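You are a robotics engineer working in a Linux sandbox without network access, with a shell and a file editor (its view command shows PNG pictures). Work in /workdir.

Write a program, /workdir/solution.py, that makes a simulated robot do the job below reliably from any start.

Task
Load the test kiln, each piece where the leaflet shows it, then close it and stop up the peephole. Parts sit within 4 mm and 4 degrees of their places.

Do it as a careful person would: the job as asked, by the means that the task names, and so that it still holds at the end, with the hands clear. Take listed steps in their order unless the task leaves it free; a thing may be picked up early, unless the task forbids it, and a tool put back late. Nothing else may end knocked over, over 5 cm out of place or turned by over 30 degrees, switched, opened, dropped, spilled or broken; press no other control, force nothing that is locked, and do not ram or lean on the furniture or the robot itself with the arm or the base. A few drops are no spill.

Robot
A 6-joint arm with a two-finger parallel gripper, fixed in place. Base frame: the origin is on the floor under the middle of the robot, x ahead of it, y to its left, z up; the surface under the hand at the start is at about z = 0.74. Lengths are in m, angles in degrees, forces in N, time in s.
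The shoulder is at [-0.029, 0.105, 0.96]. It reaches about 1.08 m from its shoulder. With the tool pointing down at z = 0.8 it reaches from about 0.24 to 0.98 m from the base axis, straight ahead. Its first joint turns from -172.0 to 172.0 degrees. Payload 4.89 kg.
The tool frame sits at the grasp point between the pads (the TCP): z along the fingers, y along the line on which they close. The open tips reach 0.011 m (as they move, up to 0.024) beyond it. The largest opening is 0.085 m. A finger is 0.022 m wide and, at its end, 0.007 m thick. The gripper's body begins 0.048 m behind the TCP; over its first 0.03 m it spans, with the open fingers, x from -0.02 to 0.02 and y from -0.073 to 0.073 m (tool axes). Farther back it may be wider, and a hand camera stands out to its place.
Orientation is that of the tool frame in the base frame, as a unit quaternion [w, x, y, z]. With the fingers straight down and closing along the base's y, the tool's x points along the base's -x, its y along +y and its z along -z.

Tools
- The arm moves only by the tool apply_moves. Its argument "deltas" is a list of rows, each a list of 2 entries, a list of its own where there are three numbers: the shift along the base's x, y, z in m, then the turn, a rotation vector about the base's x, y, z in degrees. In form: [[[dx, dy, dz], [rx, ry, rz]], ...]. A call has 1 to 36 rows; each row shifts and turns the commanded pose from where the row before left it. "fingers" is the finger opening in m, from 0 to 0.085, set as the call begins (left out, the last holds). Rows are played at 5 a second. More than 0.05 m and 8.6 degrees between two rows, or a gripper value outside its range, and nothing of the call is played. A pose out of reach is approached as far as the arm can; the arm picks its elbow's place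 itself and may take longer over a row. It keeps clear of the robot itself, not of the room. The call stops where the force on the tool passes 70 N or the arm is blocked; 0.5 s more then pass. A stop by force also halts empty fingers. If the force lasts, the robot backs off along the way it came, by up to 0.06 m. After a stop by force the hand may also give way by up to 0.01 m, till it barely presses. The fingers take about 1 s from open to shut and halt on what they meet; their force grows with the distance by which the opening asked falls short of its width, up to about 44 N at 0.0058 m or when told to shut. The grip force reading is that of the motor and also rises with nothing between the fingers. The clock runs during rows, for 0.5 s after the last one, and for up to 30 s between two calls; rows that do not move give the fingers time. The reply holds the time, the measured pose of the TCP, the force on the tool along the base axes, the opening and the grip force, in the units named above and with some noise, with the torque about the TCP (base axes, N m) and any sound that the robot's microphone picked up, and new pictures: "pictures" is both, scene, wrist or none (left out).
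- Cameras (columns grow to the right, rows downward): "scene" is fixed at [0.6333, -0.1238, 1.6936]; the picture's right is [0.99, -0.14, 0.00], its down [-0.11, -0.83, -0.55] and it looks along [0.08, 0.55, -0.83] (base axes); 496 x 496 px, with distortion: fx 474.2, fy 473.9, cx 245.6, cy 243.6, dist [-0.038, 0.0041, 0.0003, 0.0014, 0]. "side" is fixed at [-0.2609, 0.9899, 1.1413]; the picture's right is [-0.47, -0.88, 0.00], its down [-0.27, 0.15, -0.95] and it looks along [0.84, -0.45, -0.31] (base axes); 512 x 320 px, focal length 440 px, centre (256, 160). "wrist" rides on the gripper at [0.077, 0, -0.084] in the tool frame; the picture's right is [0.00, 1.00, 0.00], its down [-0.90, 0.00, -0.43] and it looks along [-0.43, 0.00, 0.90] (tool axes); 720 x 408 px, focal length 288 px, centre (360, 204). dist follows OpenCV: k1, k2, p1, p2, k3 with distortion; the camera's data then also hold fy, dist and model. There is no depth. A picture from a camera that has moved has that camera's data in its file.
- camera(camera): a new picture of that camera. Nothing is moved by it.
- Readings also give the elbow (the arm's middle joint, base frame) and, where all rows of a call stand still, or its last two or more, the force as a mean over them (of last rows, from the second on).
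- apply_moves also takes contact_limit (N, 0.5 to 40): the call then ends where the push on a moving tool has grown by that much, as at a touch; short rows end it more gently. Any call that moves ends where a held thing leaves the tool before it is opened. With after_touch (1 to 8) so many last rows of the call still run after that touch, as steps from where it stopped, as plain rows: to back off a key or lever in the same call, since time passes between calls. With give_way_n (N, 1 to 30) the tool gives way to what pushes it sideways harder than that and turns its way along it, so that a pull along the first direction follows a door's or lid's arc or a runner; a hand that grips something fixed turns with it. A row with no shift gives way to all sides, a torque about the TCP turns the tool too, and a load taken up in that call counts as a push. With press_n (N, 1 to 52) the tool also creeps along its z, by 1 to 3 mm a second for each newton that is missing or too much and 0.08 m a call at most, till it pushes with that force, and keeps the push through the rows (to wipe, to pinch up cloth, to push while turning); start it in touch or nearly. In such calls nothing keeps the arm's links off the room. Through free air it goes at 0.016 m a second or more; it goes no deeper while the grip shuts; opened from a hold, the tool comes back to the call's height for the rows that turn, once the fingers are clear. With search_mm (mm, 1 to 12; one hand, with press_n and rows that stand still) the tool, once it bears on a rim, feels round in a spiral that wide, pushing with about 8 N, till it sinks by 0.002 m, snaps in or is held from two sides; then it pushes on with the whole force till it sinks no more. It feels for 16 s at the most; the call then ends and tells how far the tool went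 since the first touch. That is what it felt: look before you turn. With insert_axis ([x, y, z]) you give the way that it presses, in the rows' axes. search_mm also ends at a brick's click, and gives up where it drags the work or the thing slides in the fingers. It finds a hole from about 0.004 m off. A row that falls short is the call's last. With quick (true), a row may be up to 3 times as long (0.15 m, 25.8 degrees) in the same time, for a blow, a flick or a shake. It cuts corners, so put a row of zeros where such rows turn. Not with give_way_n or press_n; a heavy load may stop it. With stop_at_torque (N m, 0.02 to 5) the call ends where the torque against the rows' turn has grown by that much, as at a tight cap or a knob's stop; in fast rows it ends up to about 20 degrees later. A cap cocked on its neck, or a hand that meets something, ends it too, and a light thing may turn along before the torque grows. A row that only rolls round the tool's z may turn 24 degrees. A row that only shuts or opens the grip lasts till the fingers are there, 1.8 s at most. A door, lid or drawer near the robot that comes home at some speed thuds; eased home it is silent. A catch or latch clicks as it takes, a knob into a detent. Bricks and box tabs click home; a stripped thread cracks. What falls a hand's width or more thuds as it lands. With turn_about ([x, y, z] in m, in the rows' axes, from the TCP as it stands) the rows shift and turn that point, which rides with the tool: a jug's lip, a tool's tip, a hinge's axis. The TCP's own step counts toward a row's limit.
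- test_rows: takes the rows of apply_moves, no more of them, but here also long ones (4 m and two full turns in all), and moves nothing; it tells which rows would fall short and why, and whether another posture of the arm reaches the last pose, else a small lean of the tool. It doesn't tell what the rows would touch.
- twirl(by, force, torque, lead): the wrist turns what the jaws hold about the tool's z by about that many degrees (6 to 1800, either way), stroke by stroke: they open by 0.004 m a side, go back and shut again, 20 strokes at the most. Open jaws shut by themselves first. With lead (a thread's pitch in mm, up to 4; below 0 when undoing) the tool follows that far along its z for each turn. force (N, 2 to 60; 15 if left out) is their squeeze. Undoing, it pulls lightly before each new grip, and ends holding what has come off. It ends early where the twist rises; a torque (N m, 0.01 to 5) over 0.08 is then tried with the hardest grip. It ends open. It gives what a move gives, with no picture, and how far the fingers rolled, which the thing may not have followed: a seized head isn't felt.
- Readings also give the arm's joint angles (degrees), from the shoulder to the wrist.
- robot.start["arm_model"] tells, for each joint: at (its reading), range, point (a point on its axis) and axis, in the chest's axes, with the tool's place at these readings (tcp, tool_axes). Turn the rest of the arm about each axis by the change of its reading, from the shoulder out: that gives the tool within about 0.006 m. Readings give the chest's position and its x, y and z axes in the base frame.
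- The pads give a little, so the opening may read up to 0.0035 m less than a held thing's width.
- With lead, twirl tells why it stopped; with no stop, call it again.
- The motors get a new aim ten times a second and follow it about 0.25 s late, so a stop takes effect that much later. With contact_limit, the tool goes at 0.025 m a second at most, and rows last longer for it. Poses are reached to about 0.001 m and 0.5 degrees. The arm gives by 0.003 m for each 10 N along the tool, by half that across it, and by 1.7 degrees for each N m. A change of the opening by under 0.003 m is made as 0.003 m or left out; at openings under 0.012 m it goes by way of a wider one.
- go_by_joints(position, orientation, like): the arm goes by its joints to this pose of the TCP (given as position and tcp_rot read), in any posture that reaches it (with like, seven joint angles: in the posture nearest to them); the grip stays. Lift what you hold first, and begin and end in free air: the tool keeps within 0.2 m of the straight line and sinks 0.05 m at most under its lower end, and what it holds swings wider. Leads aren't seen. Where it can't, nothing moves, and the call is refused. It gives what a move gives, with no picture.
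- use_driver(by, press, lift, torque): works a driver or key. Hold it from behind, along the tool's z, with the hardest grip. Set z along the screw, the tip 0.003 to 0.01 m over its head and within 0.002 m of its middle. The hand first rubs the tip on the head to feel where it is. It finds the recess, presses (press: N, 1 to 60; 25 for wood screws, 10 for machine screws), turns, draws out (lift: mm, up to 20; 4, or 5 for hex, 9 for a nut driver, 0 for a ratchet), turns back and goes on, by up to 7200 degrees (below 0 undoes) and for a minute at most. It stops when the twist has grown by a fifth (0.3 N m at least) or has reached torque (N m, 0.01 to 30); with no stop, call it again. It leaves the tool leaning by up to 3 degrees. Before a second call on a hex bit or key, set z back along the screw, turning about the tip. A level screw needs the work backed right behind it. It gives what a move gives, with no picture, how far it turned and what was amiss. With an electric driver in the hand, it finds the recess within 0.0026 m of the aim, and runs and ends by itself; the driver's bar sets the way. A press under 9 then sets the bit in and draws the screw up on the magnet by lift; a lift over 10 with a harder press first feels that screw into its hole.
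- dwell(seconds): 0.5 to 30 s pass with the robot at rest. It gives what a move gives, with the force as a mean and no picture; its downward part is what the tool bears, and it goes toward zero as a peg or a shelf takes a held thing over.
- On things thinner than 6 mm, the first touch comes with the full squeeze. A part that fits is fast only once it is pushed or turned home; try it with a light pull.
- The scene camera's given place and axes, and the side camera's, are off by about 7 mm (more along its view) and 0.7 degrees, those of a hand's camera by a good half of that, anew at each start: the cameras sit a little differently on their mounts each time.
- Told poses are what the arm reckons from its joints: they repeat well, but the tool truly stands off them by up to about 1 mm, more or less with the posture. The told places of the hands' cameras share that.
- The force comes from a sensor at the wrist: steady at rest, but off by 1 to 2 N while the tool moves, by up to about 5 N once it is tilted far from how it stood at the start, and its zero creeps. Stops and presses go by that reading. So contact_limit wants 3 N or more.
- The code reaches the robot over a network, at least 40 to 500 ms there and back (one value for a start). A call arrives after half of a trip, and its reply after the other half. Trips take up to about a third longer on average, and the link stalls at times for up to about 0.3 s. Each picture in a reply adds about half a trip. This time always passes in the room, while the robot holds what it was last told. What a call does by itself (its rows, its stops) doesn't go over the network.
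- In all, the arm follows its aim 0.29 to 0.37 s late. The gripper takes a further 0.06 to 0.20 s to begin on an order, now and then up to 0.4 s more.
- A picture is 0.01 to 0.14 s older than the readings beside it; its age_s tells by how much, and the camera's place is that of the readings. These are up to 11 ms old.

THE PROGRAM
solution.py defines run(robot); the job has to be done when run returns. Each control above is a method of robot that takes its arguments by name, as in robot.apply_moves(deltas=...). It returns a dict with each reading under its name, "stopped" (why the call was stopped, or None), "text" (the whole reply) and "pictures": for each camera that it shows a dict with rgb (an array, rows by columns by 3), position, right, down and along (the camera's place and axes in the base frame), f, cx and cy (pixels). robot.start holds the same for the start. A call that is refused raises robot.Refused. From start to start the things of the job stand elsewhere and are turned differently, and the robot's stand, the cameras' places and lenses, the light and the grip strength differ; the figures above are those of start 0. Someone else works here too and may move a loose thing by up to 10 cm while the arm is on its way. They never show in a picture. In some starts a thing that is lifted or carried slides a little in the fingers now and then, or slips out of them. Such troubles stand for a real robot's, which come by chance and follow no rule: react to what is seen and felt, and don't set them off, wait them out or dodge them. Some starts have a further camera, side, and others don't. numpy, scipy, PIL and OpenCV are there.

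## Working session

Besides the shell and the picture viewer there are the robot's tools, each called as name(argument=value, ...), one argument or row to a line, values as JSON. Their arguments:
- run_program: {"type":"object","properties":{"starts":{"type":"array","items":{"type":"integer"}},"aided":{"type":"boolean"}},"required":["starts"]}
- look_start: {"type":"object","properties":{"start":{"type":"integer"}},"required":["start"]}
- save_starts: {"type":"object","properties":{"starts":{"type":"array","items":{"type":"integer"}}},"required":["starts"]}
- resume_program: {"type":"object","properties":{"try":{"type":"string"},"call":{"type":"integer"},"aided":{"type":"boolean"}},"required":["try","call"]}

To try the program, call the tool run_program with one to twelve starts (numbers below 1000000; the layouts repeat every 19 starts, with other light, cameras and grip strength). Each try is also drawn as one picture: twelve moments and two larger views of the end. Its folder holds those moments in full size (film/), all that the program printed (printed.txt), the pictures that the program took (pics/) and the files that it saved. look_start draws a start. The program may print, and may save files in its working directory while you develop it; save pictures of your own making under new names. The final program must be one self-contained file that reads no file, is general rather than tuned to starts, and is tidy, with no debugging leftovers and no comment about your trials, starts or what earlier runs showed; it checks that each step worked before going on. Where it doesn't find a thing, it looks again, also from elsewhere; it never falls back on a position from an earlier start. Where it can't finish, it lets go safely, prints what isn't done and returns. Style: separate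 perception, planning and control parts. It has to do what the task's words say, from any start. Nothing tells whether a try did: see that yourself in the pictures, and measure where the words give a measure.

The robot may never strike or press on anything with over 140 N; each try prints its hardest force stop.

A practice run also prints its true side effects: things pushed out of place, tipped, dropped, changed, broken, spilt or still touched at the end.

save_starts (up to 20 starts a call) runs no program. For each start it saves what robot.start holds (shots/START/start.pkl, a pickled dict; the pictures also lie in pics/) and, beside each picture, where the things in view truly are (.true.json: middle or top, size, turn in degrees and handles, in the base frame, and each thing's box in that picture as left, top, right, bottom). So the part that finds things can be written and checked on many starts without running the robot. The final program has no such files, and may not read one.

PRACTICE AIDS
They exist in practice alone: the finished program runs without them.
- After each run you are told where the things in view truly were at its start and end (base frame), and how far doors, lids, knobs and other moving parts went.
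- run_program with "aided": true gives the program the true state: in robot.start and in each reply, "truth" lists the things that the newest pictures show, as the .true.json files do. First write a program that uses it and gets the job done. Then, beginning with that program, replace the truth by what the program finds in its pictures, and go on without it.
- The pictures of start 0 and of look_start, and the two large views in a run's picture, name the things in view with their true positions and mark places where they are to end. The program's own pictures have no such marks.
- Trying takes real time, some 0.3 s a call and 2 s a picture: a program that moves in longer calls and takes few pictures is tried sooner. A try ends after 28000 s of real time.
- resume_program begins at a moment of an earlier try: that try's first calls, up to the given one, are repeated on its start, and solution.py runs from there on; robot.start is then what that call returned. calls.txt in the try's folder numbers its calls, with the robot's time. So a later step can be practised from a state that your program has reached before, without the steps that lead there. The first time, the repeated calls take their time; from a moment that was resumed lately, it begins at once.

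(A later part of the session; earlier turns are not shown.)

View /workdir/view/a.png

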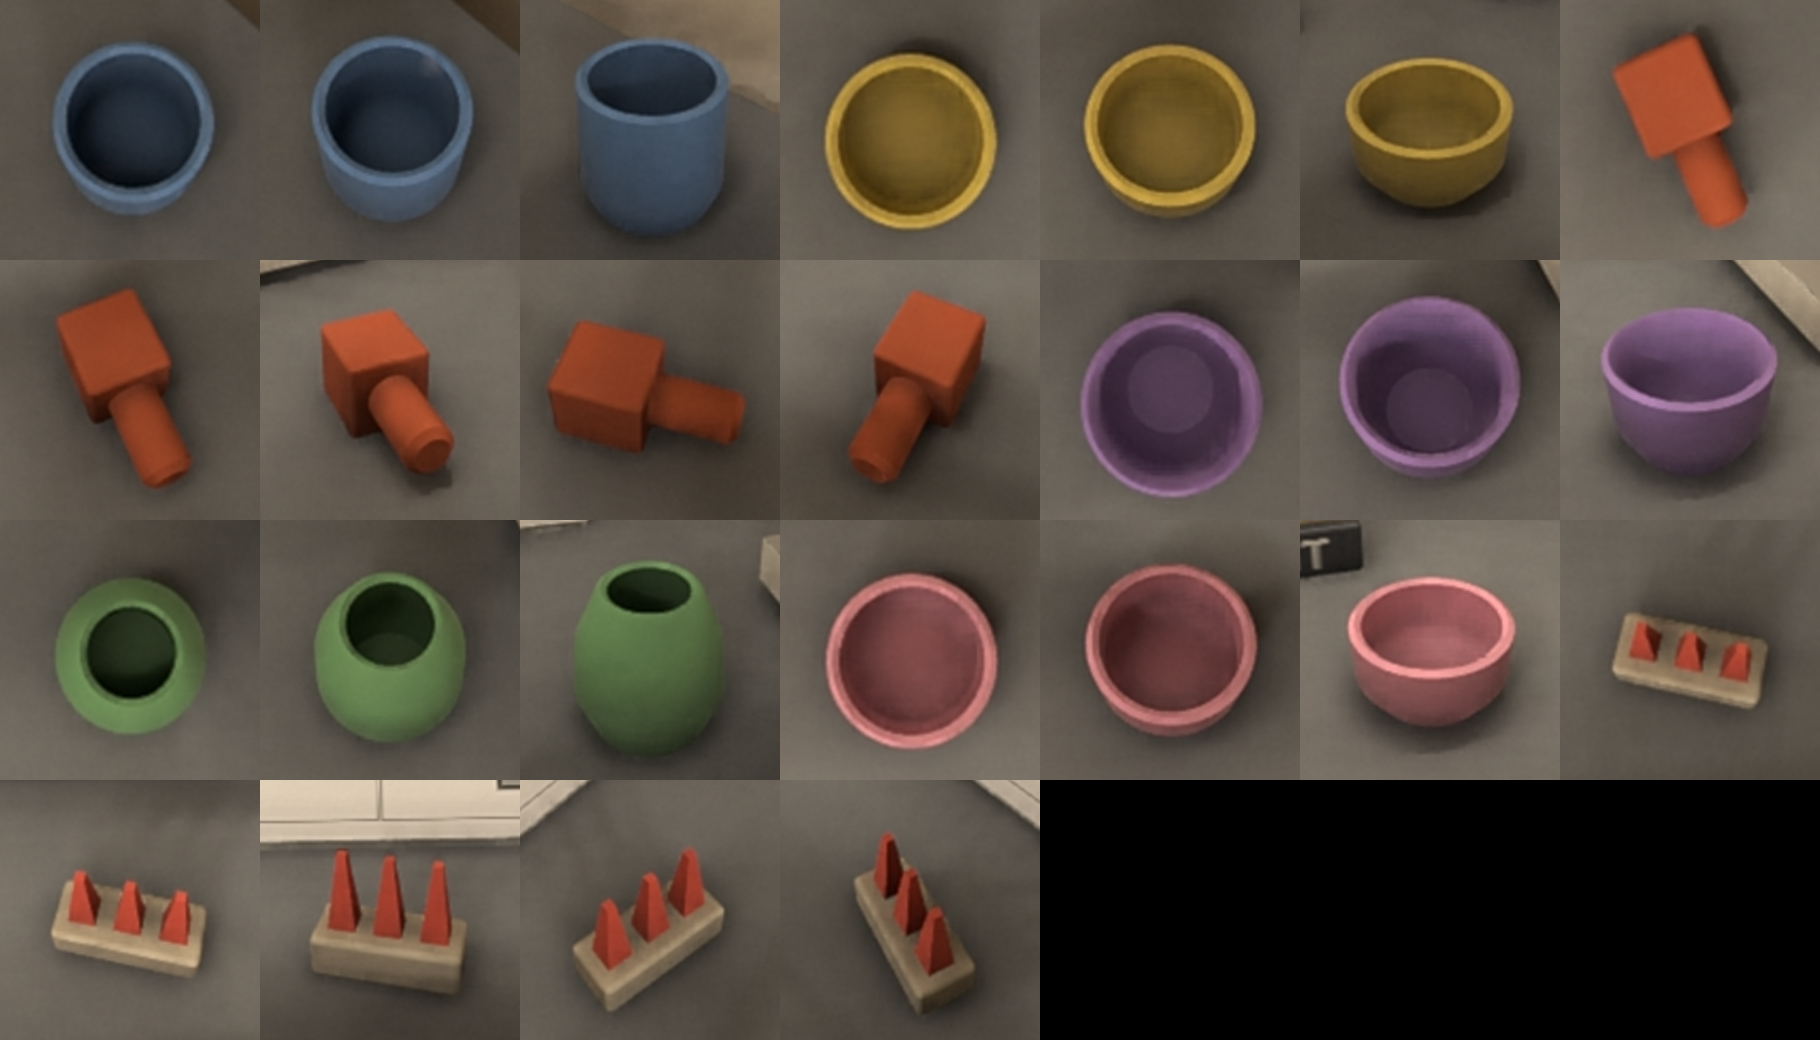

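View /workdir/view/b.png

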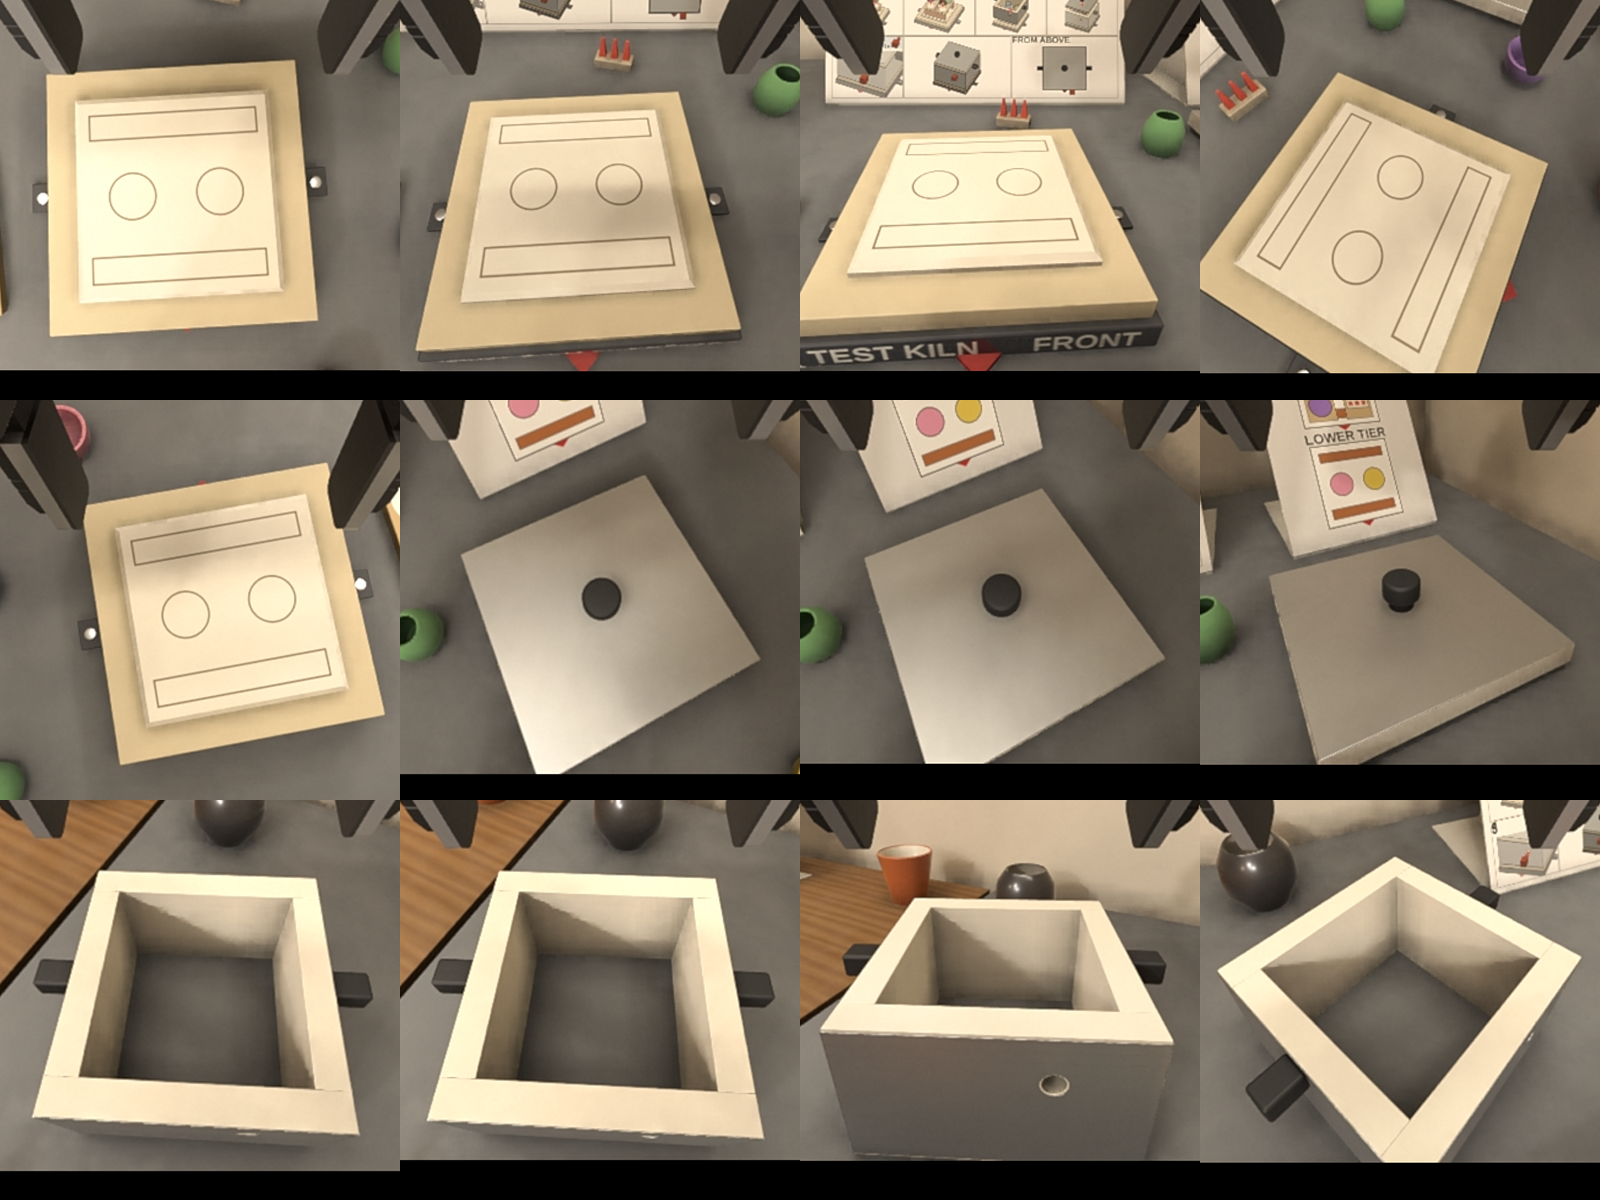

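```bash
cd /workdir && cat > dev/measure.py <<'EOF'
"""Dev tool: fit shape parameters + hand-eye on a set of views."""
import sys, pickle, numpy as np, cv2
from scipy.spatial import ConvexHull
from scipy.spatial.transform import Rotation as Rot
from scipy.optimize import least_squares
from scipy.ndimage import map_coordinates
def pose(p=(0,0,0),R=np.eye(3)):
    T=np.eye(4);T[:3,:3]=R;T[:3,3]=p;return T
def rz(a): return Rot.from_euler('z',a,degrees=True).as_matrix()
def app(T,P): return P@T[:3,:3].T+T[:3,3]
def block(x,y,z0,z1,c=(0,0),top=None):
    tx,ty=top or (x,y)
    return np.array([[c[0]+a*sx/2,c[1]+b*sy/2,z] for sx,sy,z in((x,y,z0),(tx,ty,z1)) for a in(-1,1) for b in(-1,1)])
def lathe(prof,n=48):
    a=np.arange(n)*2*np.pi/n
    return np.vstack([np.c_[r*np.cos(a),r*np.sin(a),np.full(n,z)] for r,z in prof])
def circle(c,r,n=40): return lathe([(r,0)],n)+c
def rect(c,x,y): return np.array([[-x,-y,0],[x,-y,0],[x,y,0],[-x,y,0]])/2+c
def topo(V,sp=.003):
    h=ConvexHull(V);out=[]
    for f,nb in enumerate(h.neighbors):
        for k,g in enumerate(nb):
            if g>f and h.equations[f,:3]@h.equations[g,:3]<.99999:
                i,j=np.delete(h.simplices[f],k);L=np.linalg.norm(V[i]-V[j]);n=max(1,int(L/sp))
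                for t in (np.arange(n)+.5)/n: out.append((i,j,t,*h.equations[f,:3],*h.equations[g,:3]))
    return np.array(out),h.equations
class Model:
    def __init__(s,fn,p0,sp=.003):
        s.fn=fn;sol,marks=fn(p0);rows=[];s.planes=[];off=0
        for k,V in enumerate(sol):
            t,eq=topo(V,sp);t[:,:2]+=off;off+=len(V);rows.append(np.c_[t,np.zeros(len(t))]);s.planes.append(eq)
        for V,nrm,line in marks:
            for i in range(len(V)):
                j=(i+1)%len(V);n=max(1,int(np.linalg.norm(V[i]-V[j])/sp))
                rows.append(np.array([[i+off,j+off,t,*nrm,*nrm,1+line] for t in (np.arange(n)+.5)/n]))
            off+=len(V)
        s.t=np.vstack(rows);s.i=s.t[:,0].astype(int);s.j=s.t[:,1].astype(int)
    def pts(s,p):
        sol,marks=s.fn(p);V=np.vstack(list(sol)+[m[0] for m in marks]);d=V[s.j]-V[s.i]
        return V[s.i]+d*s.t[:,2:3],d/np.linalg.norm(d,axis=1)[:,None]
    def vis(s,p,eye):
        P,_=s.pts(p);d=eye-P;dn=d/np.linalg.norm(d,axis=1)[:,None];a=(dn*s.t[:,3:6]).sum(1);b=(dn*s.t[:,6:9]).sum(1)
        crease=((s.t[:,3:6]*s.t[:,6:9]).sum(1)<.8)|(s.t[:,9]>0)
        ok=((a>0)!=(b>0))|((a>.1)&(b>.1)&crease)
        for V in s.fn(p)[0]:
            eq=ConvexHull(V).equations
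            num=P@eq[:,:3].T+eq[:,3]+2e-4;den=d@eq[:,:3].T
            with np.errstate(all='ignore'): t=-num/den
            lo=np.where(den<0,t,0).max(1).clip(0);hi=np.where(den>0,t,1).min(1).clip(None,1)
            ok&=~(lo<hi)
        return ok
def camT(p): return pose(p['position'],np.c_[p['right'],p['down'],p['along']])
def proj(p,C,P):
    Q=(P-C[:3,3])@C[:3,:3];return Q[:,:2]/Q[:,2:]*p['f']+[p['cx'],p['cy']]
def he(x): return pose(x[:3]*1e-3,Rot.from_rotvec(x[3:6],degrees=True).as_matrix())
def match(p,C,P,D,line,reach):
    uv=proj(p,C,P);t=proj(p,C,P+D*1e-4)-uv;t/=np.linalg.norm(t,axis=1)[:,None]+1e-12;n=np.c_[-t[:,1],t[:,0]]
    s=np.arange(-reach-2,reach+2.01,.25);G=uv[:,None]+s[None,:,None]*n[:,None]-.5
    im=p.setdefault('sm',cv2.GaussianBlur(p['rgb'].astype(np.float32),(0,0),.7))
    pr=np.stack([map_coordinates(im[...,c],[G[...,1],G[...,0]],order=1,mode='nearest') for c in range(3)],-1)
    g=np.linalg.norm(pr[:,11:-5]-pr[:,5:-11],axis=2);rid=((pr[:,16:]+pr[:,:-16])/2-pr[:,8:-8]).mean(2)*2
    g=np.where(line[:,None],rid,g);ss=s[8:-8];k=(g*np.exp(-.5*(ss/reach)**2)).argmax(1);r=np.arange(len(k))
    k=k.clip(1,len(ss)-2)
    for _ in range(4): k=(k+np.sign(g[r,k+1]-g[r,k-1]).astype(int)*(np.maximum(g[r,k+1],g[r,k-1])>g[r,k])).clip(1,len(ss)-2)
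    a,b,c=g[r,k-1],g[r,k],g[r,k+1];off=ss[k]+.25*(.5*(a-c)/np.minimum(a-2*b+c,-1e-6)).clip(-1,1)
    inside=(uv>4).all(1)&(uv<[716,404]).all(1)
    return uv+off[:,None]*n,n,(b>8)&inside&(k>1)&(k<len(ss)-2)
def fit(model,p0,free,pics,T0,x_he,free_he=False,reaches=(10,6,4,3,2,2),dof=(0,1,2)):
    names=list(free);x=np.r_[np.zeros(4),x_he,[p0[k] for k in names]]
    idx=list(dof)+(list(range(4,10)) if free_he else [])+list(range(10,len(x)))
    def un(x): return T0@pose(np.array([x[0],x[1],x[3]])*1e-3,rz(x[2])),he(x[4:10]),{**p0,**dict(zip(names,x[10:]))}
    for reach in reaches:
        T,H,pp=un(x);P,D=model.pts(pp);M=[]
        for p in pics:
            C=camT(p)@H;ok=np.flatnonzero(model.vis(pp,app(np.linalg.inv(T),C[:3,3])))
            q,n,g=match(p,C,app(T,P[ok]),D[ok]@T[:3,:3].T,model.t[ok,9]==2,reach);M.append((p,ok[g],q[g],n[g]))
        def res(y):
            z=x.copy();z[idx]=y;T,H,pp=un(z);P=app(T,model.pts(pp)[0])
            return np.concatenate([((proj(p,camT(p)@H,P[ok])-q)*n).sum(1) for p,ok,q,n in M]+[(y-x[idx])*.02])
        r=least_squares(res,x[idx],loss='cauchy',f_scale=max(.3,reach/6),max_nfev=15);x[idx]=r.x
    T,H,pp=un(x);print('med res',np.median(np.abs(r.fun)).round(3),'pose',T[:3,3].round(4),np.degrees(np.arctan2(T[1,0],T[0,0])).round(2),'he',x[4:10].round(2),{k:round(float(pp[k]),1) for k in names})
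    return T,x[4:10],pp
def draw(model,pp,pics,T,xh,half,size=500,zc=0.02):
    out=[];P,_=model.pts(pp)
    for p in pics:
        C=camT(p)@he(xh);c=app(T,np.array([[0,0,zc]]));u,v=proj(p,C,c)[0];k=size/2/(half*p['f']/((c[0]-C[:3,3])@C[:3,2]))
        M=np.array([[-k,0,size/2+k*(u-.5)],[0,-k,size/2+k*(v-.5)]]);im=cv2.warpAffine(p['rgb'],M,(size,size),flags=cv2.INTER_CUBIC)
        for q in proj(p,C,app(T,P[model.vis(pp,app(np.linalg.inv(T),C[:3,3]))])): cv2.circle(im,tuple(((M@[q[0]-.5,q[1]-.5,1])*16).astype(int)),14,(0,255,255),-1,cv2.LINE_AA,4)
        out.append(im)
    return out
def grid(ims,n,f):
    ims=list(ims)
    while len(ims)%n: ims.append(ims[0]*0)
    cv2.imwrite(f,np.vstack([np.hstack(ims[j:j+n]) for j in range(0,len(ims),n)])[...,::-1])
EOF
cat > dev/m1.py <<'EOF'
from measure import *
S,TR=pickle.load(open('/workdir/runs/005_start14/ex.pkl','rb'))
pics=[s['pictures']['wrist'] for s in S if s['tag']=='base']
def hit(p,u,v,z):
    C=camT(p);r=C[:3,:3]@[(u-360)/p['f'],(v-204)/p['f'],1];return C[:3,3]+r*(z-C[2,3])/r[2]
# initial pose from the bright blob
p=pics[0];m=(p['rgb'][...,0]>190).astype(np.uint8);cs,_=cv2.findContours(m,0,1);c=max(cs,key=cv2.contourArea)[:,0]
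W=np.array([hit(p,u,v,.768)[:2] for u,v in c],np.float32);(cx,cy),wh,a=cv2.minAreaRect(W*1000);print(cx,cy,wh,a)
def base(q):
    q={k:v*1e-3 for k,v in q.items()};up=(0,0,1);z=q['zf']
    return [block(q['w'],q['w'],q['z1'],q['z2']),block(q['f0'],q['f0'],q['z2'],z,top=(q['f1'],q['f1'])),block(q['d'],q['d'],0,q['z1'])],\
      [(circle([s*q['cx'],0,z],q['cr']),up,1) for s in(-1,1)]+[(rect([0,s*q['ry'],z],q['rl'],q['rw']),up,1) for s in(-1,1)]
p0=dict(w=190,z1=16,z2=28,zf=34,f0=146,f1=140,d=194,cx=31,cr=16.5,ry=51,rl=122,rw=20)
M=Model(base,p0);T0=pose([cx/1e3,cy/1e3,.74],rz(a-90))
T,xh,pp=fit(M,p0,['z2','zf'],pics,T0,np.zeros(6),True,reaches=(12,10,8,6,4))
T,xh,pp=fit(M,pp,list(p0),pics,T,xh,True,reaches=(4,3,3,2,2,2))
grid(draw(M,pp,[pics[i] for i in (0,2,4)],T,xh,.14,640),3,'/workdir/view/a.png')
pickle.dump((T,xh,pp),open('/workdir/dev/m1.pkl','wb'))
EOF
cd dev && python3 m1.py
```

```text
533.3079223632812 454.40826416015625 (195.36453247070312, 203.43923950195312) 45.167579650878906
med res 0.447 pose [0.5366 0.4534 0.74  ] -44.87 he [-0.46 -1.14  1.19 -0.31  0.27  0.09] {'z2': 34.2, 'zf': 42.4}
med res 0.163 pose [0.5367 0.4534 0.74  ] -44.94 he [-0.14 -1.01  1.09 -0.29  0.19  0.15] {'w': 190.2, 'z1': 14.2, 'z2': 34.0, 'zf': 42.5, 'f0': 145.2, 'f1': 142.5, 'd': 194.8, 'cx': 31.1, 'cr': 16.4, 'ry': 50.1, 'rl': 121.1, 'rw': 17.8}
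```

View /workdir/view/a.png

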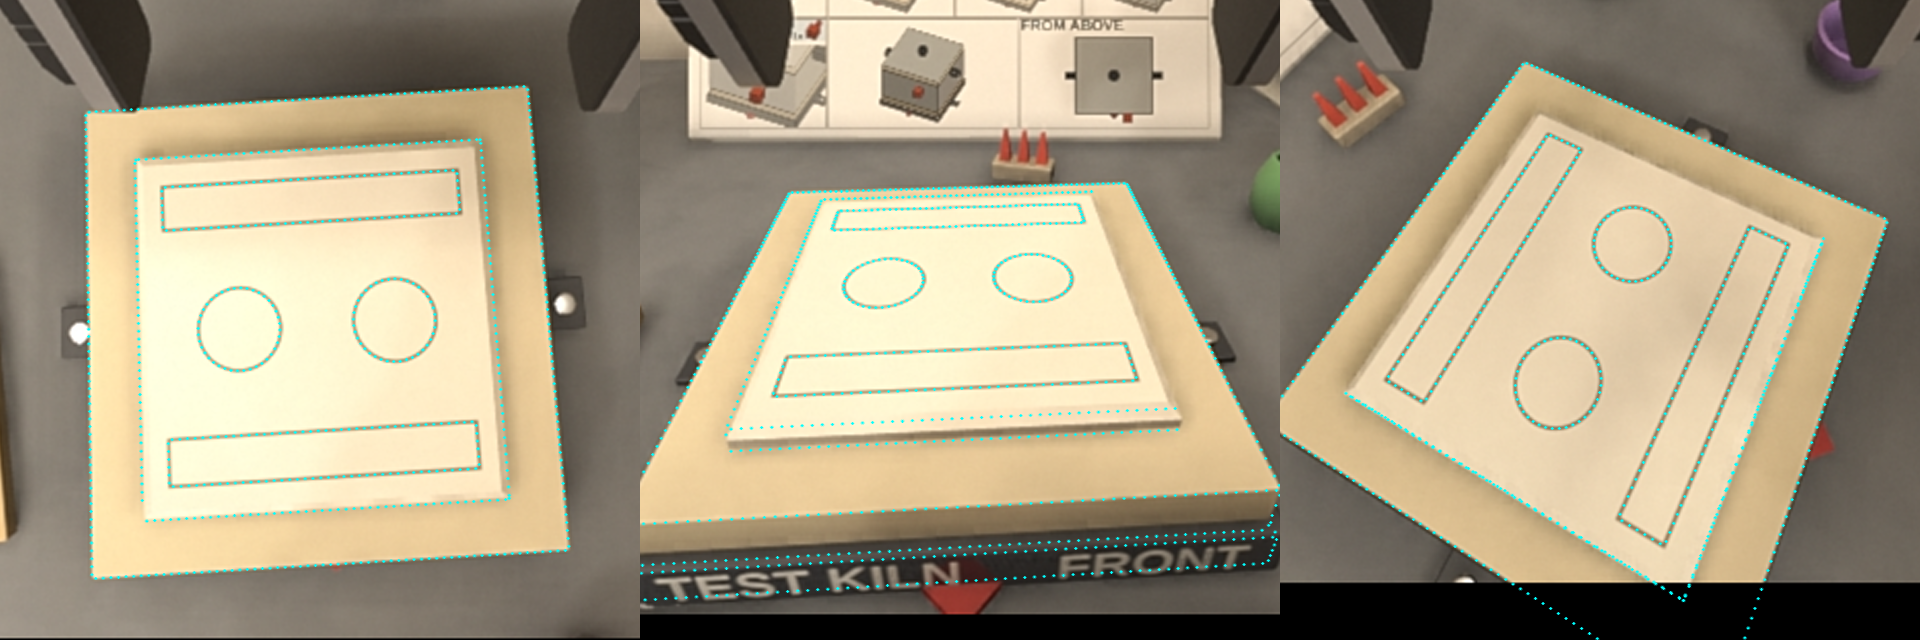

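```bash
cd /workdir/dev && cat > m2.py <<'EOF'
from measure import *
S,TR=pickle.load(open('/workdir/runs/005_start14/ex.pkl','rb'))
T,xh,pp=pickle.load(open('m1.pkl','rb'))
def P(tag): return [s['pictures']['wrist'] for s in S if tag in s['tag']]
def TT(tag):
    t=[t for t in TR if tag in t['name']][0];return pose([*t['centre'][:2],.74],rz(t['yaw']))
mm=lambda q:{k:v*1e-3 for k,v in q.items()};up=(0,0,1);ims=[]
def base(q):
    q=mm(q);z=q['zf']
    return [block(q['w'],q['w'],q['z1'],q['z2']),np.vstack([block(q['f0'],q['f0'],q['z2'],q['zc']),block(q['f1'],q['f1'],z,z)[:4]]),block(q['d'],q['d'],0,q['z1'])],\
      [(circle([s*q['cx'],0,z],q['cr']),up,1) for s in(-1,1)]+[(rect([0,s*q['ry'],z],q['rl'],q['rw']),up,1) for s in(-1,1)]
p0=dict(w=190,z1=20,z2=34,zf=42.3,zc=38,f0=144,f1=136,d=196,cx=31,cr=16.4,ry=50,rl=121,rw=18)
M=Model(base,p0);T,xh,pp=fit(M,p0,list(p0),P('base'),T,xh,True,reaches=(3,3,2,2,2));ims+=draw(M,pp,P('base')[2:3],T,xh,.14,480)
def wall(q):
    q=mm(q);w,i,h=q['w'],q['i'],.11;t=(w-i)/2;c=(w+i)/4
    hole=circle([0,0,0],q['hr'])[:,[0,2,1]]+[q['hx'],-w/2,q['hz']]
    return [block(w,t,0,h,(0,s*c)) for s in(-1,1)]+[block(t,w,0,h,(s*c,0)) for s in(-1,1)]+[block(q['hl']-w/2,q['hw'],q['h0'],q['h1'],(s*(q['hl']+w/2)/2,0)) for s in(-1,1)],[(hole,(0,-1,0),0)]
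p0=dict(w=190,i=148,hr=8.5,hx=35,hz=76,hl=125,hw=22,h0=70,h1=88)
M=Model(wall,p0);T,_,pp=fit(M,p0,list(p0),P('wall'),TT('wall'),xh,reaches=(6,5,4,3,2,2));ims+=draw(M,pp,P('wall')[2:5],T,xh,.16,480,.06)
def lid(q):
    q=mm(q);return [block(q['w'],q['w'],0,q['h']),lathe([(q['nr'],q['h']),(q['nr'],q['k0'])]),lathe([(q['kr'],q['k0']),(q['kr'],q['k1'])])],[]
p0=dict(w=190,h=18,nr=8,k0=34,k1=52,kr=14)
M=Model(lid,p0);T,_,pp=fit(M,p0,list(p0),P('lid'),TT('lid'),xh,reaches=(6,5,4,3,2,2));ims+=draw(M,pp,P('lid')[2:3],T,xh,.14,480)+draw(M,pp,P('lid')[2:3],T,xh,.04,480,.035)
def bung(q):
    q=mm(q);peg=lathe([(q['r0'],-.025+q['l']),(q['r1'],q['y1']),(q['r2'],q['y2'])])[:,[0,2,1]]+[0,0,q['z']]
    return [block(q['w'],q['l'],0,q['h'],(0,-.025+q['l']/2)),peg],[]
p0=dict(w=24,l=24,h=24,r0=7.01,r1=7,r2=5,y1=22,y2=25,z=12)
M=Model(bung,p0,.0015);T,_,pp=fit(M,p0,list(p0),P('bung'),TT('bung'),xh,reaches=(4,3,2,2));ims+=draw(M,pp,P('bung')[2:4],T,xh,.035,480,.012)
def cone(q):
    q=mm(q);return [block(q['l'],q['w'],0,q['h'])]+[block(q['b'],q['b'],q['h'],q['H'],(s*q['p'],0),(q['t'],q['t'])) for s in(-1,0,1)],[]
p0=dict(l=42,w=18,h=12,b=8,t=2.5,p=13,H=36)
M=Model(cone,p0,.0015);T,_,pp=fit(M,p0,list(p0),P('cone'),TT('cone'),xh,reaches=(4,3,2,2));ims+=draw(M,pp,P('cone')[2:3],T,xh,.035,480,.015)
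def shelf(q):
    q=mm(q);return [block(q['w'],q['l'],0,q['h'])],[(circle([0,s*q['y'],q['h']],q['r']),up,0) for s in(-1,1)]
p0=dict(l=124,w=52,h=8,y=33,r=21)
M=Model(shelf,p0);T,_,pp=fit(M,p0,list(p0),P('shelf')[3:],TT('shelf'),xh,reaches=(4,3,2,2));ims+=draw(M,pp,P('shelf')[5:],T,xh,.08,480,.005)
def prop(q):
    q=mm(q);return [block(q['l'],q['w'],0,q['h'])],[]
p0=dict(l=120,w=18,h=38)
M=Model(prop,p0);T,_,pp=fit(M,p0,list(p0),P('prop')[:3],TT('prop'),xh,reaches=(4,3,2,2));ims+=draw(M,pp,P('prop')[2:3],T,xh,.08,480,.02)
grid(ims,4,'/workdir/view/a.png');ims=[]
for tag,zs,rs,ri in(('pink',(0,4,9,15,22),(13,17,20,21.5,22),19),('blue',(0,3,8,20,38),(16,18.5,19.7,19.99,20),17),('green',(0,5,12,20,30,42),(13,17,20,21,19,13),11),('purple',(0,5,12,20,28),(12,17,20.5,22.3,23),20)):
    def pot(q):
        q=mm(q);return [lathe([(q[f'r{z}'],z*1e-3) for z in zs])],[(circle([0,0,zs[-1]*1e-3],q['ri']),up,0)]
    p0={**{f'r{z}':r for z,r in zip(zs,rs)},'ri':ri}
    M=Model(pot,p0);T,_,pp=fit(M,p0,list(p0)[1:],P(tag),TT(tag),xh,reaches=(3,3,2,2),dof=(0,1,3));ims+=draw(M,pp,P(tag)[1:3],T,xh,.033,400,zs[-1]*5e-4)
grid(ims,4,'/workdir/view/b.png')
pickle.dump(xh,open('he14.pkl','wb'))
EOF
python3 m2.py
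```

```text
med res 0.148 pose [0.5367 0.4534 0.74  ] -44.92 he [-0.19 -1.04  1.66 -0.28  0.21  0.13] {'w': 189.7, 'z1': 20.1, 'z2': 34.1, 'zf': 42.6, 'zc': 38.3, 'f0': 143.9, 'f1': 136.2, 'd': 196.3, 'cx': 31.0, 'cr': 16.4, 'ry': 50.0, 'rl': 120.7, 'rw': 17.7}
med res 0.261 pose [0.332 0.822 0.74 ] -21.44 he [-0.19 -1.04  1.66 -0.28  0.21  0.13] {'w': 189.5, 'i': 144.8, 'hr': 8.1, 'hx': 36.1, 'hz': 73.3, 'hl': 124.7, 'hw': 15.4, 'h0': 79.9, 'h1': 79.9}
med res 0.127 pose [0.8204 0.2458 0.74  ] -46.33 he [-0.19 -1.04  1.66 -0.28  0.21  0.13] {'w': 189.4, 'h': 23.8, 'nr': 10.4, 'k0': 34.5, 'k1': 49.2, 'kr': 15.6}
med res 0.244 pose [0.6524 0.1426 0.74  ] 127.26 he [-0.19 -1.04  1.66 -0.28  0.21  0.13] {'w': 23.2, 'l': 25.2, 'h': 22.2, 'r0': 6.8, 'r1': 6.9, 'r2': 4.8, 'y1': 22.3, 'y2': 24.5, 'z': 11.0}
med res 0.263 pose [0.6885 0.544  0.74  ] 118.29 he [-0.19 -1.04  1.66 -0.28  0.21  0.13] {'l': 41.2, 'w': 17.7, 'h': 11.0, 'b': 8.0, 't': 2.6, 'p': 13.0, 'H': 35.2}
med res 0.239 pose [0.3915 0.557  0.74  ] -39.48 he [-0.19 -1.04  1.66 -0.28  0.21  0.13] {'l': 123.7, 'w': 51.5, 'h': 8.0, 'y': 33.0, 'r': 21.1}
med res 0.174 pose [0.2131 0.6391 0.74  ] -46.92 he [-0.19 -1.04  1.66 -0.28  0.21  0.13] {'l': 119.3, 'w': 17.8, 'h': 36.9}
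med res 0.162 pose [0.4954 0.2595 0.7392] 152.0 he [-0.19 -1.04  1.66 -0.28  0.21  0.13] {'r4': 18.2, 'r9': 18.4, 'r15': 20.4, 'r22': 22.1, 'ri': 18.9}
med res 0.148 pose [0.8749 0.0224 0.7389] -141.0 he [-0.19 -1.04  1.66 -0.28  0.21  0.13] {'r3': 18.7, 'r8': 20.1, 'r20': 19.8, 'r38': 20.0, 'ri': 16.9}
med res 0.126 pose [0.7503 0.3867 0.7395] -108.0 he [-0.19 -1.04  1.66 -0.28  0.21  0.13] {'r5': 18.3, 'r12': 20.9, 'r20': 20.8, 'r30': 19.4, 'r42': 11.0, 'ri': 11.0}
med res 0.393 pose [0.6409 0.2737 0.741 ] 26.0 he [-0.19 -1.04  1.66 -0.28  0.21  0.13] {'r5': 18.1, 'r12': 21.0, 'r20': 21.3, 'r28': 21.9, 'ri': 20.3}
```

View /workdir/view/a.png

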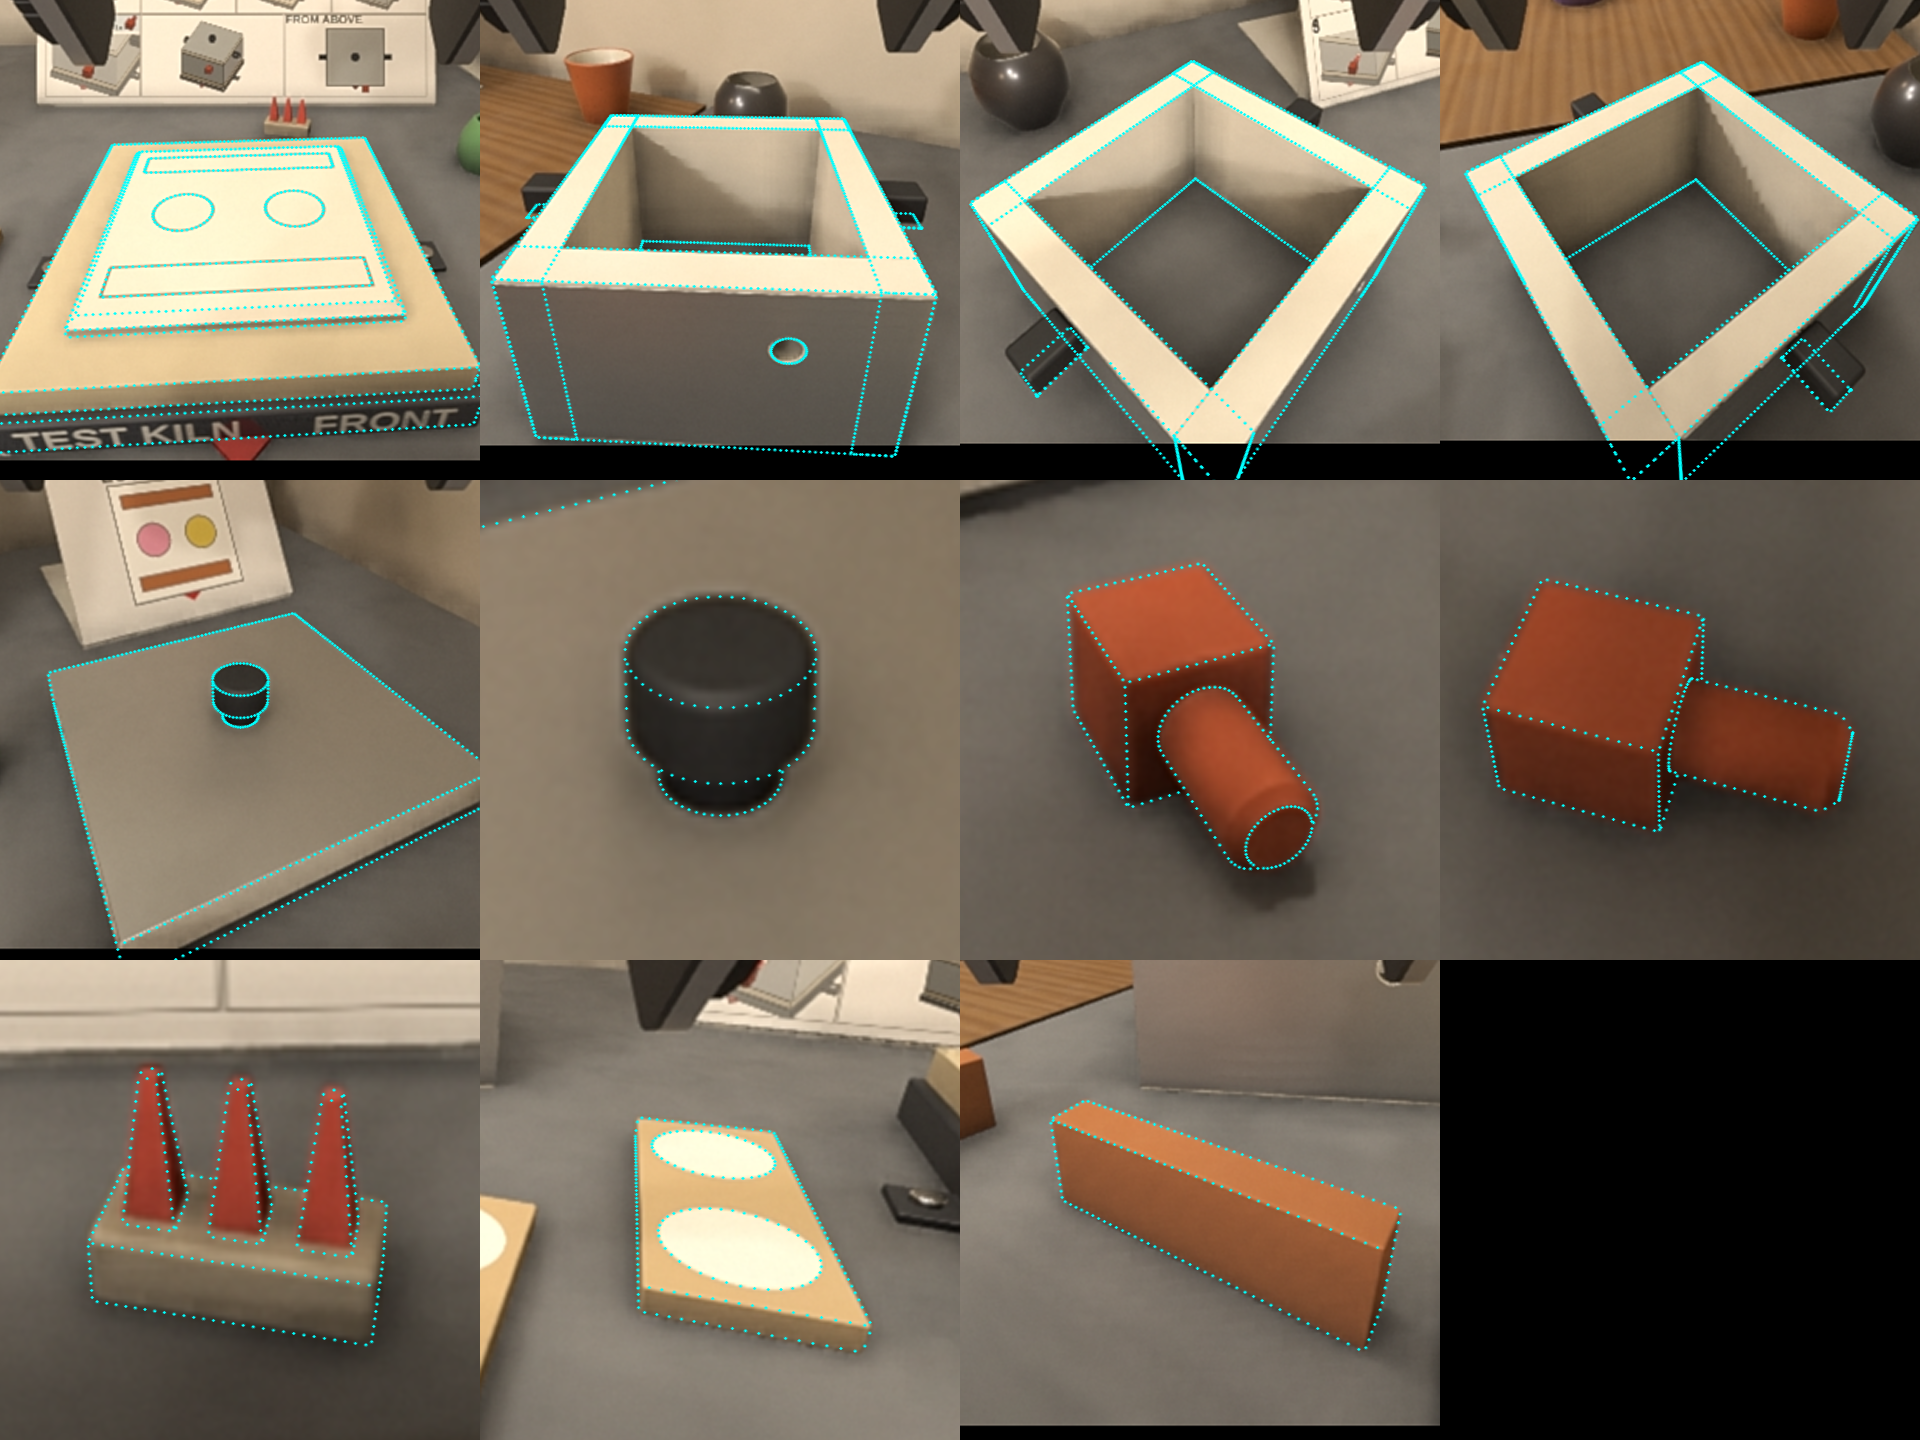

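View /workdir/view/b.png

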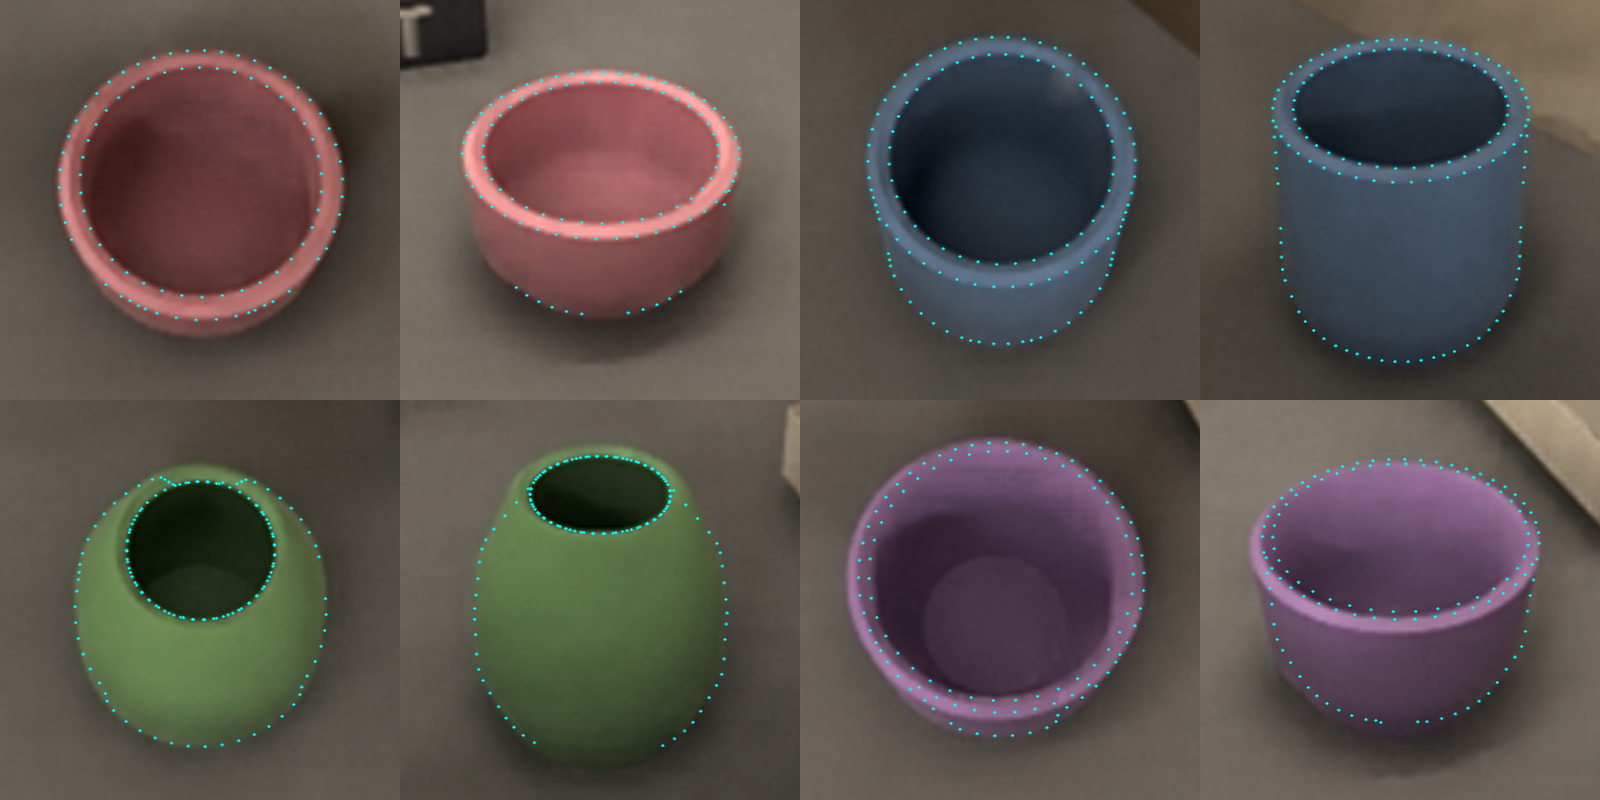

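```bash
cd /workdir/dev && cat > m3.py <<'EOF'
from measure import *
S,TR=pickle.load(open('/workdir/runs/005_start14/ex.pkl','rb'))
xh=pickle.load(open('he14.pkl','rb'))
def P(tag): return [s['pictures']['wrist'] for s in S if tag in s['tag']]
def TT(tag):
    t=[t for t in TR if tag in t['name']][0];return pose([*t['centre'][:2],.7392],rz(t['yaw']))
mm=lambda q:{k:v*1e-3 for k,v in q.items()};up=(0,0,1);ims=[]
def wall(q):
    q=mm(q);w,i,h=q['w'],q['i'],q['h'];t=(w-i)/2;c=(w+i)/4
    hole=circle([0,0,0],q['hr'])[:,[0,2,1]]+[q['hx'],-w/2,q['hz']]
    return [block(w,t,0,h,(0,s*c)) for s in(-1,1)]+[block(t,i,0,h,(s*c,0)) for s in(-1,1)]+[block(q['hl']-w/2,q['hw'],q['h0'],q['h1'],(s*(q['hl']+w/2)/2,0)) for s in(-1,1)],[(hole,(0,-1,0),0)]
p0=dict(w=190,i=146,hr=8,hx=36,hz=74,hl=125,hw=24,h0=82,h1=96,h=110)
M=Model(wall,p0);T,_,pp=fit(M,p0,list(p0),P('wall'),TT('wall'),xh,reaches=(4,3,2,2));ims+=draw(M,pp,P('wall')[2:4],T,xh,.16,400,.06)
ims+=draw(M,pp,P('wall')[2:3],T@pose((0,0,0)),xh,.16,400,.06)[:0]
def lid(q):
    q=mm(q);return [block(q['w'],q['w'],q['h0'],q['h']),lathe([(q['nr'],q['h']),(q['nr'],q['k0'])]),lathe([(q['kr'],q['k0']),(q['kr'],q['k1']),(q['k2'],.052)])],[]
p0=dict(w=190,h0=6,h=24,nr=10,k0=35,k1=50,kr=16,k2=14)
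M=Model(lid,p0);T,_,pp=fit(M,p0,list(p0),P('lid'),TT('lid'),xh,reaches=(3,2,2));ims+=draw(M,pp,P('lid')[2:4],T,xh,.14,400)
for tag,zs,rs,ri in(('yellow',(0,3,7,13,22),(14,17.5,20,21.6,22),19),('blue',(0,3,8,38),(16,18.7,19.95,20),17),('green',(0,4,10,18,28,36,42),(14,17.5,20,21,19.8,17,14),11),('purple',(0,4,10,18,28),(14,17.5,20.5,22.5,23),20)):
    def pot(q):
        q=mm(q);return [lathe([(q[f'r{z}'],z*1e-3) for z in zs])],[(circle([0,0,zs[-1]*1e-3],q['ri']),up,0)]
    p0={**{f'r{z}':r for z,r in zip(zs,rs)},'ri':ri}
    M=Model(pot,p0);T,_,pp=fit(M,p0,['ri'],P(tag),TT(tag),xh,reaches=(2,1.5),dof=(0,1,3));ims+=draw(M,pp,P(tag)[1:3],T,xh,.033,400,zs[-1]*5e-4)
grid(ims,4,'/workdir/view/b.png')
EOF
python3 m3.py
```

```text
med res 0.215 pose [0.3323 0.8227 0.7392] -21.45 he [-0.19 -1.04  1.66 -0.28  0.21  0.13] {'w': 190.7, 'i': 145.8, 'hr': 8.1, 'hx': 36.1, 'hz': 73.9, 'hl': 124.9, 'hw': 28.2, 'h0': 95.1, 'h1': 95.2, 'h': 109.4}
med res 0.13 pose [0.8203 0.2458 0.7392] -46.33 he [-0.19 -1.04  1.66 -0.28  0.21  0.13] {'w': 189.5, 'h0': 6.8, 'h': 24.6, 'nr': 10.4, 'k0': 35.3, 'k1': 50.1, 'kr': 15.6, 'k2': 15.0}
med res 0.187 pose [0.7444 0.054  0.7391] -155.0 he [-0.19 -1.04  1.66 -0.28  0.21  0.13] {'ri': 18.9}
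med res 0.162 pose [0.8749 0.0224 0.739 ] -141.0 he [-0.19 -1.04  1.66 -0.28  0.21  0.13] {'ri': 16.9}
med res 0.182 pose [0.7503 0.3868 0.7395] -108.0 he [-0.19 -1.04  1.66 -0.28  0.21  0.13] {'ri': 11.0}
med res 0.229 pose [0.641  0.2747 0.7392] 26.0 he [-0.19 -1.04  1.66 -0.28  0.21  0.13] {'ri': 19.9}
```

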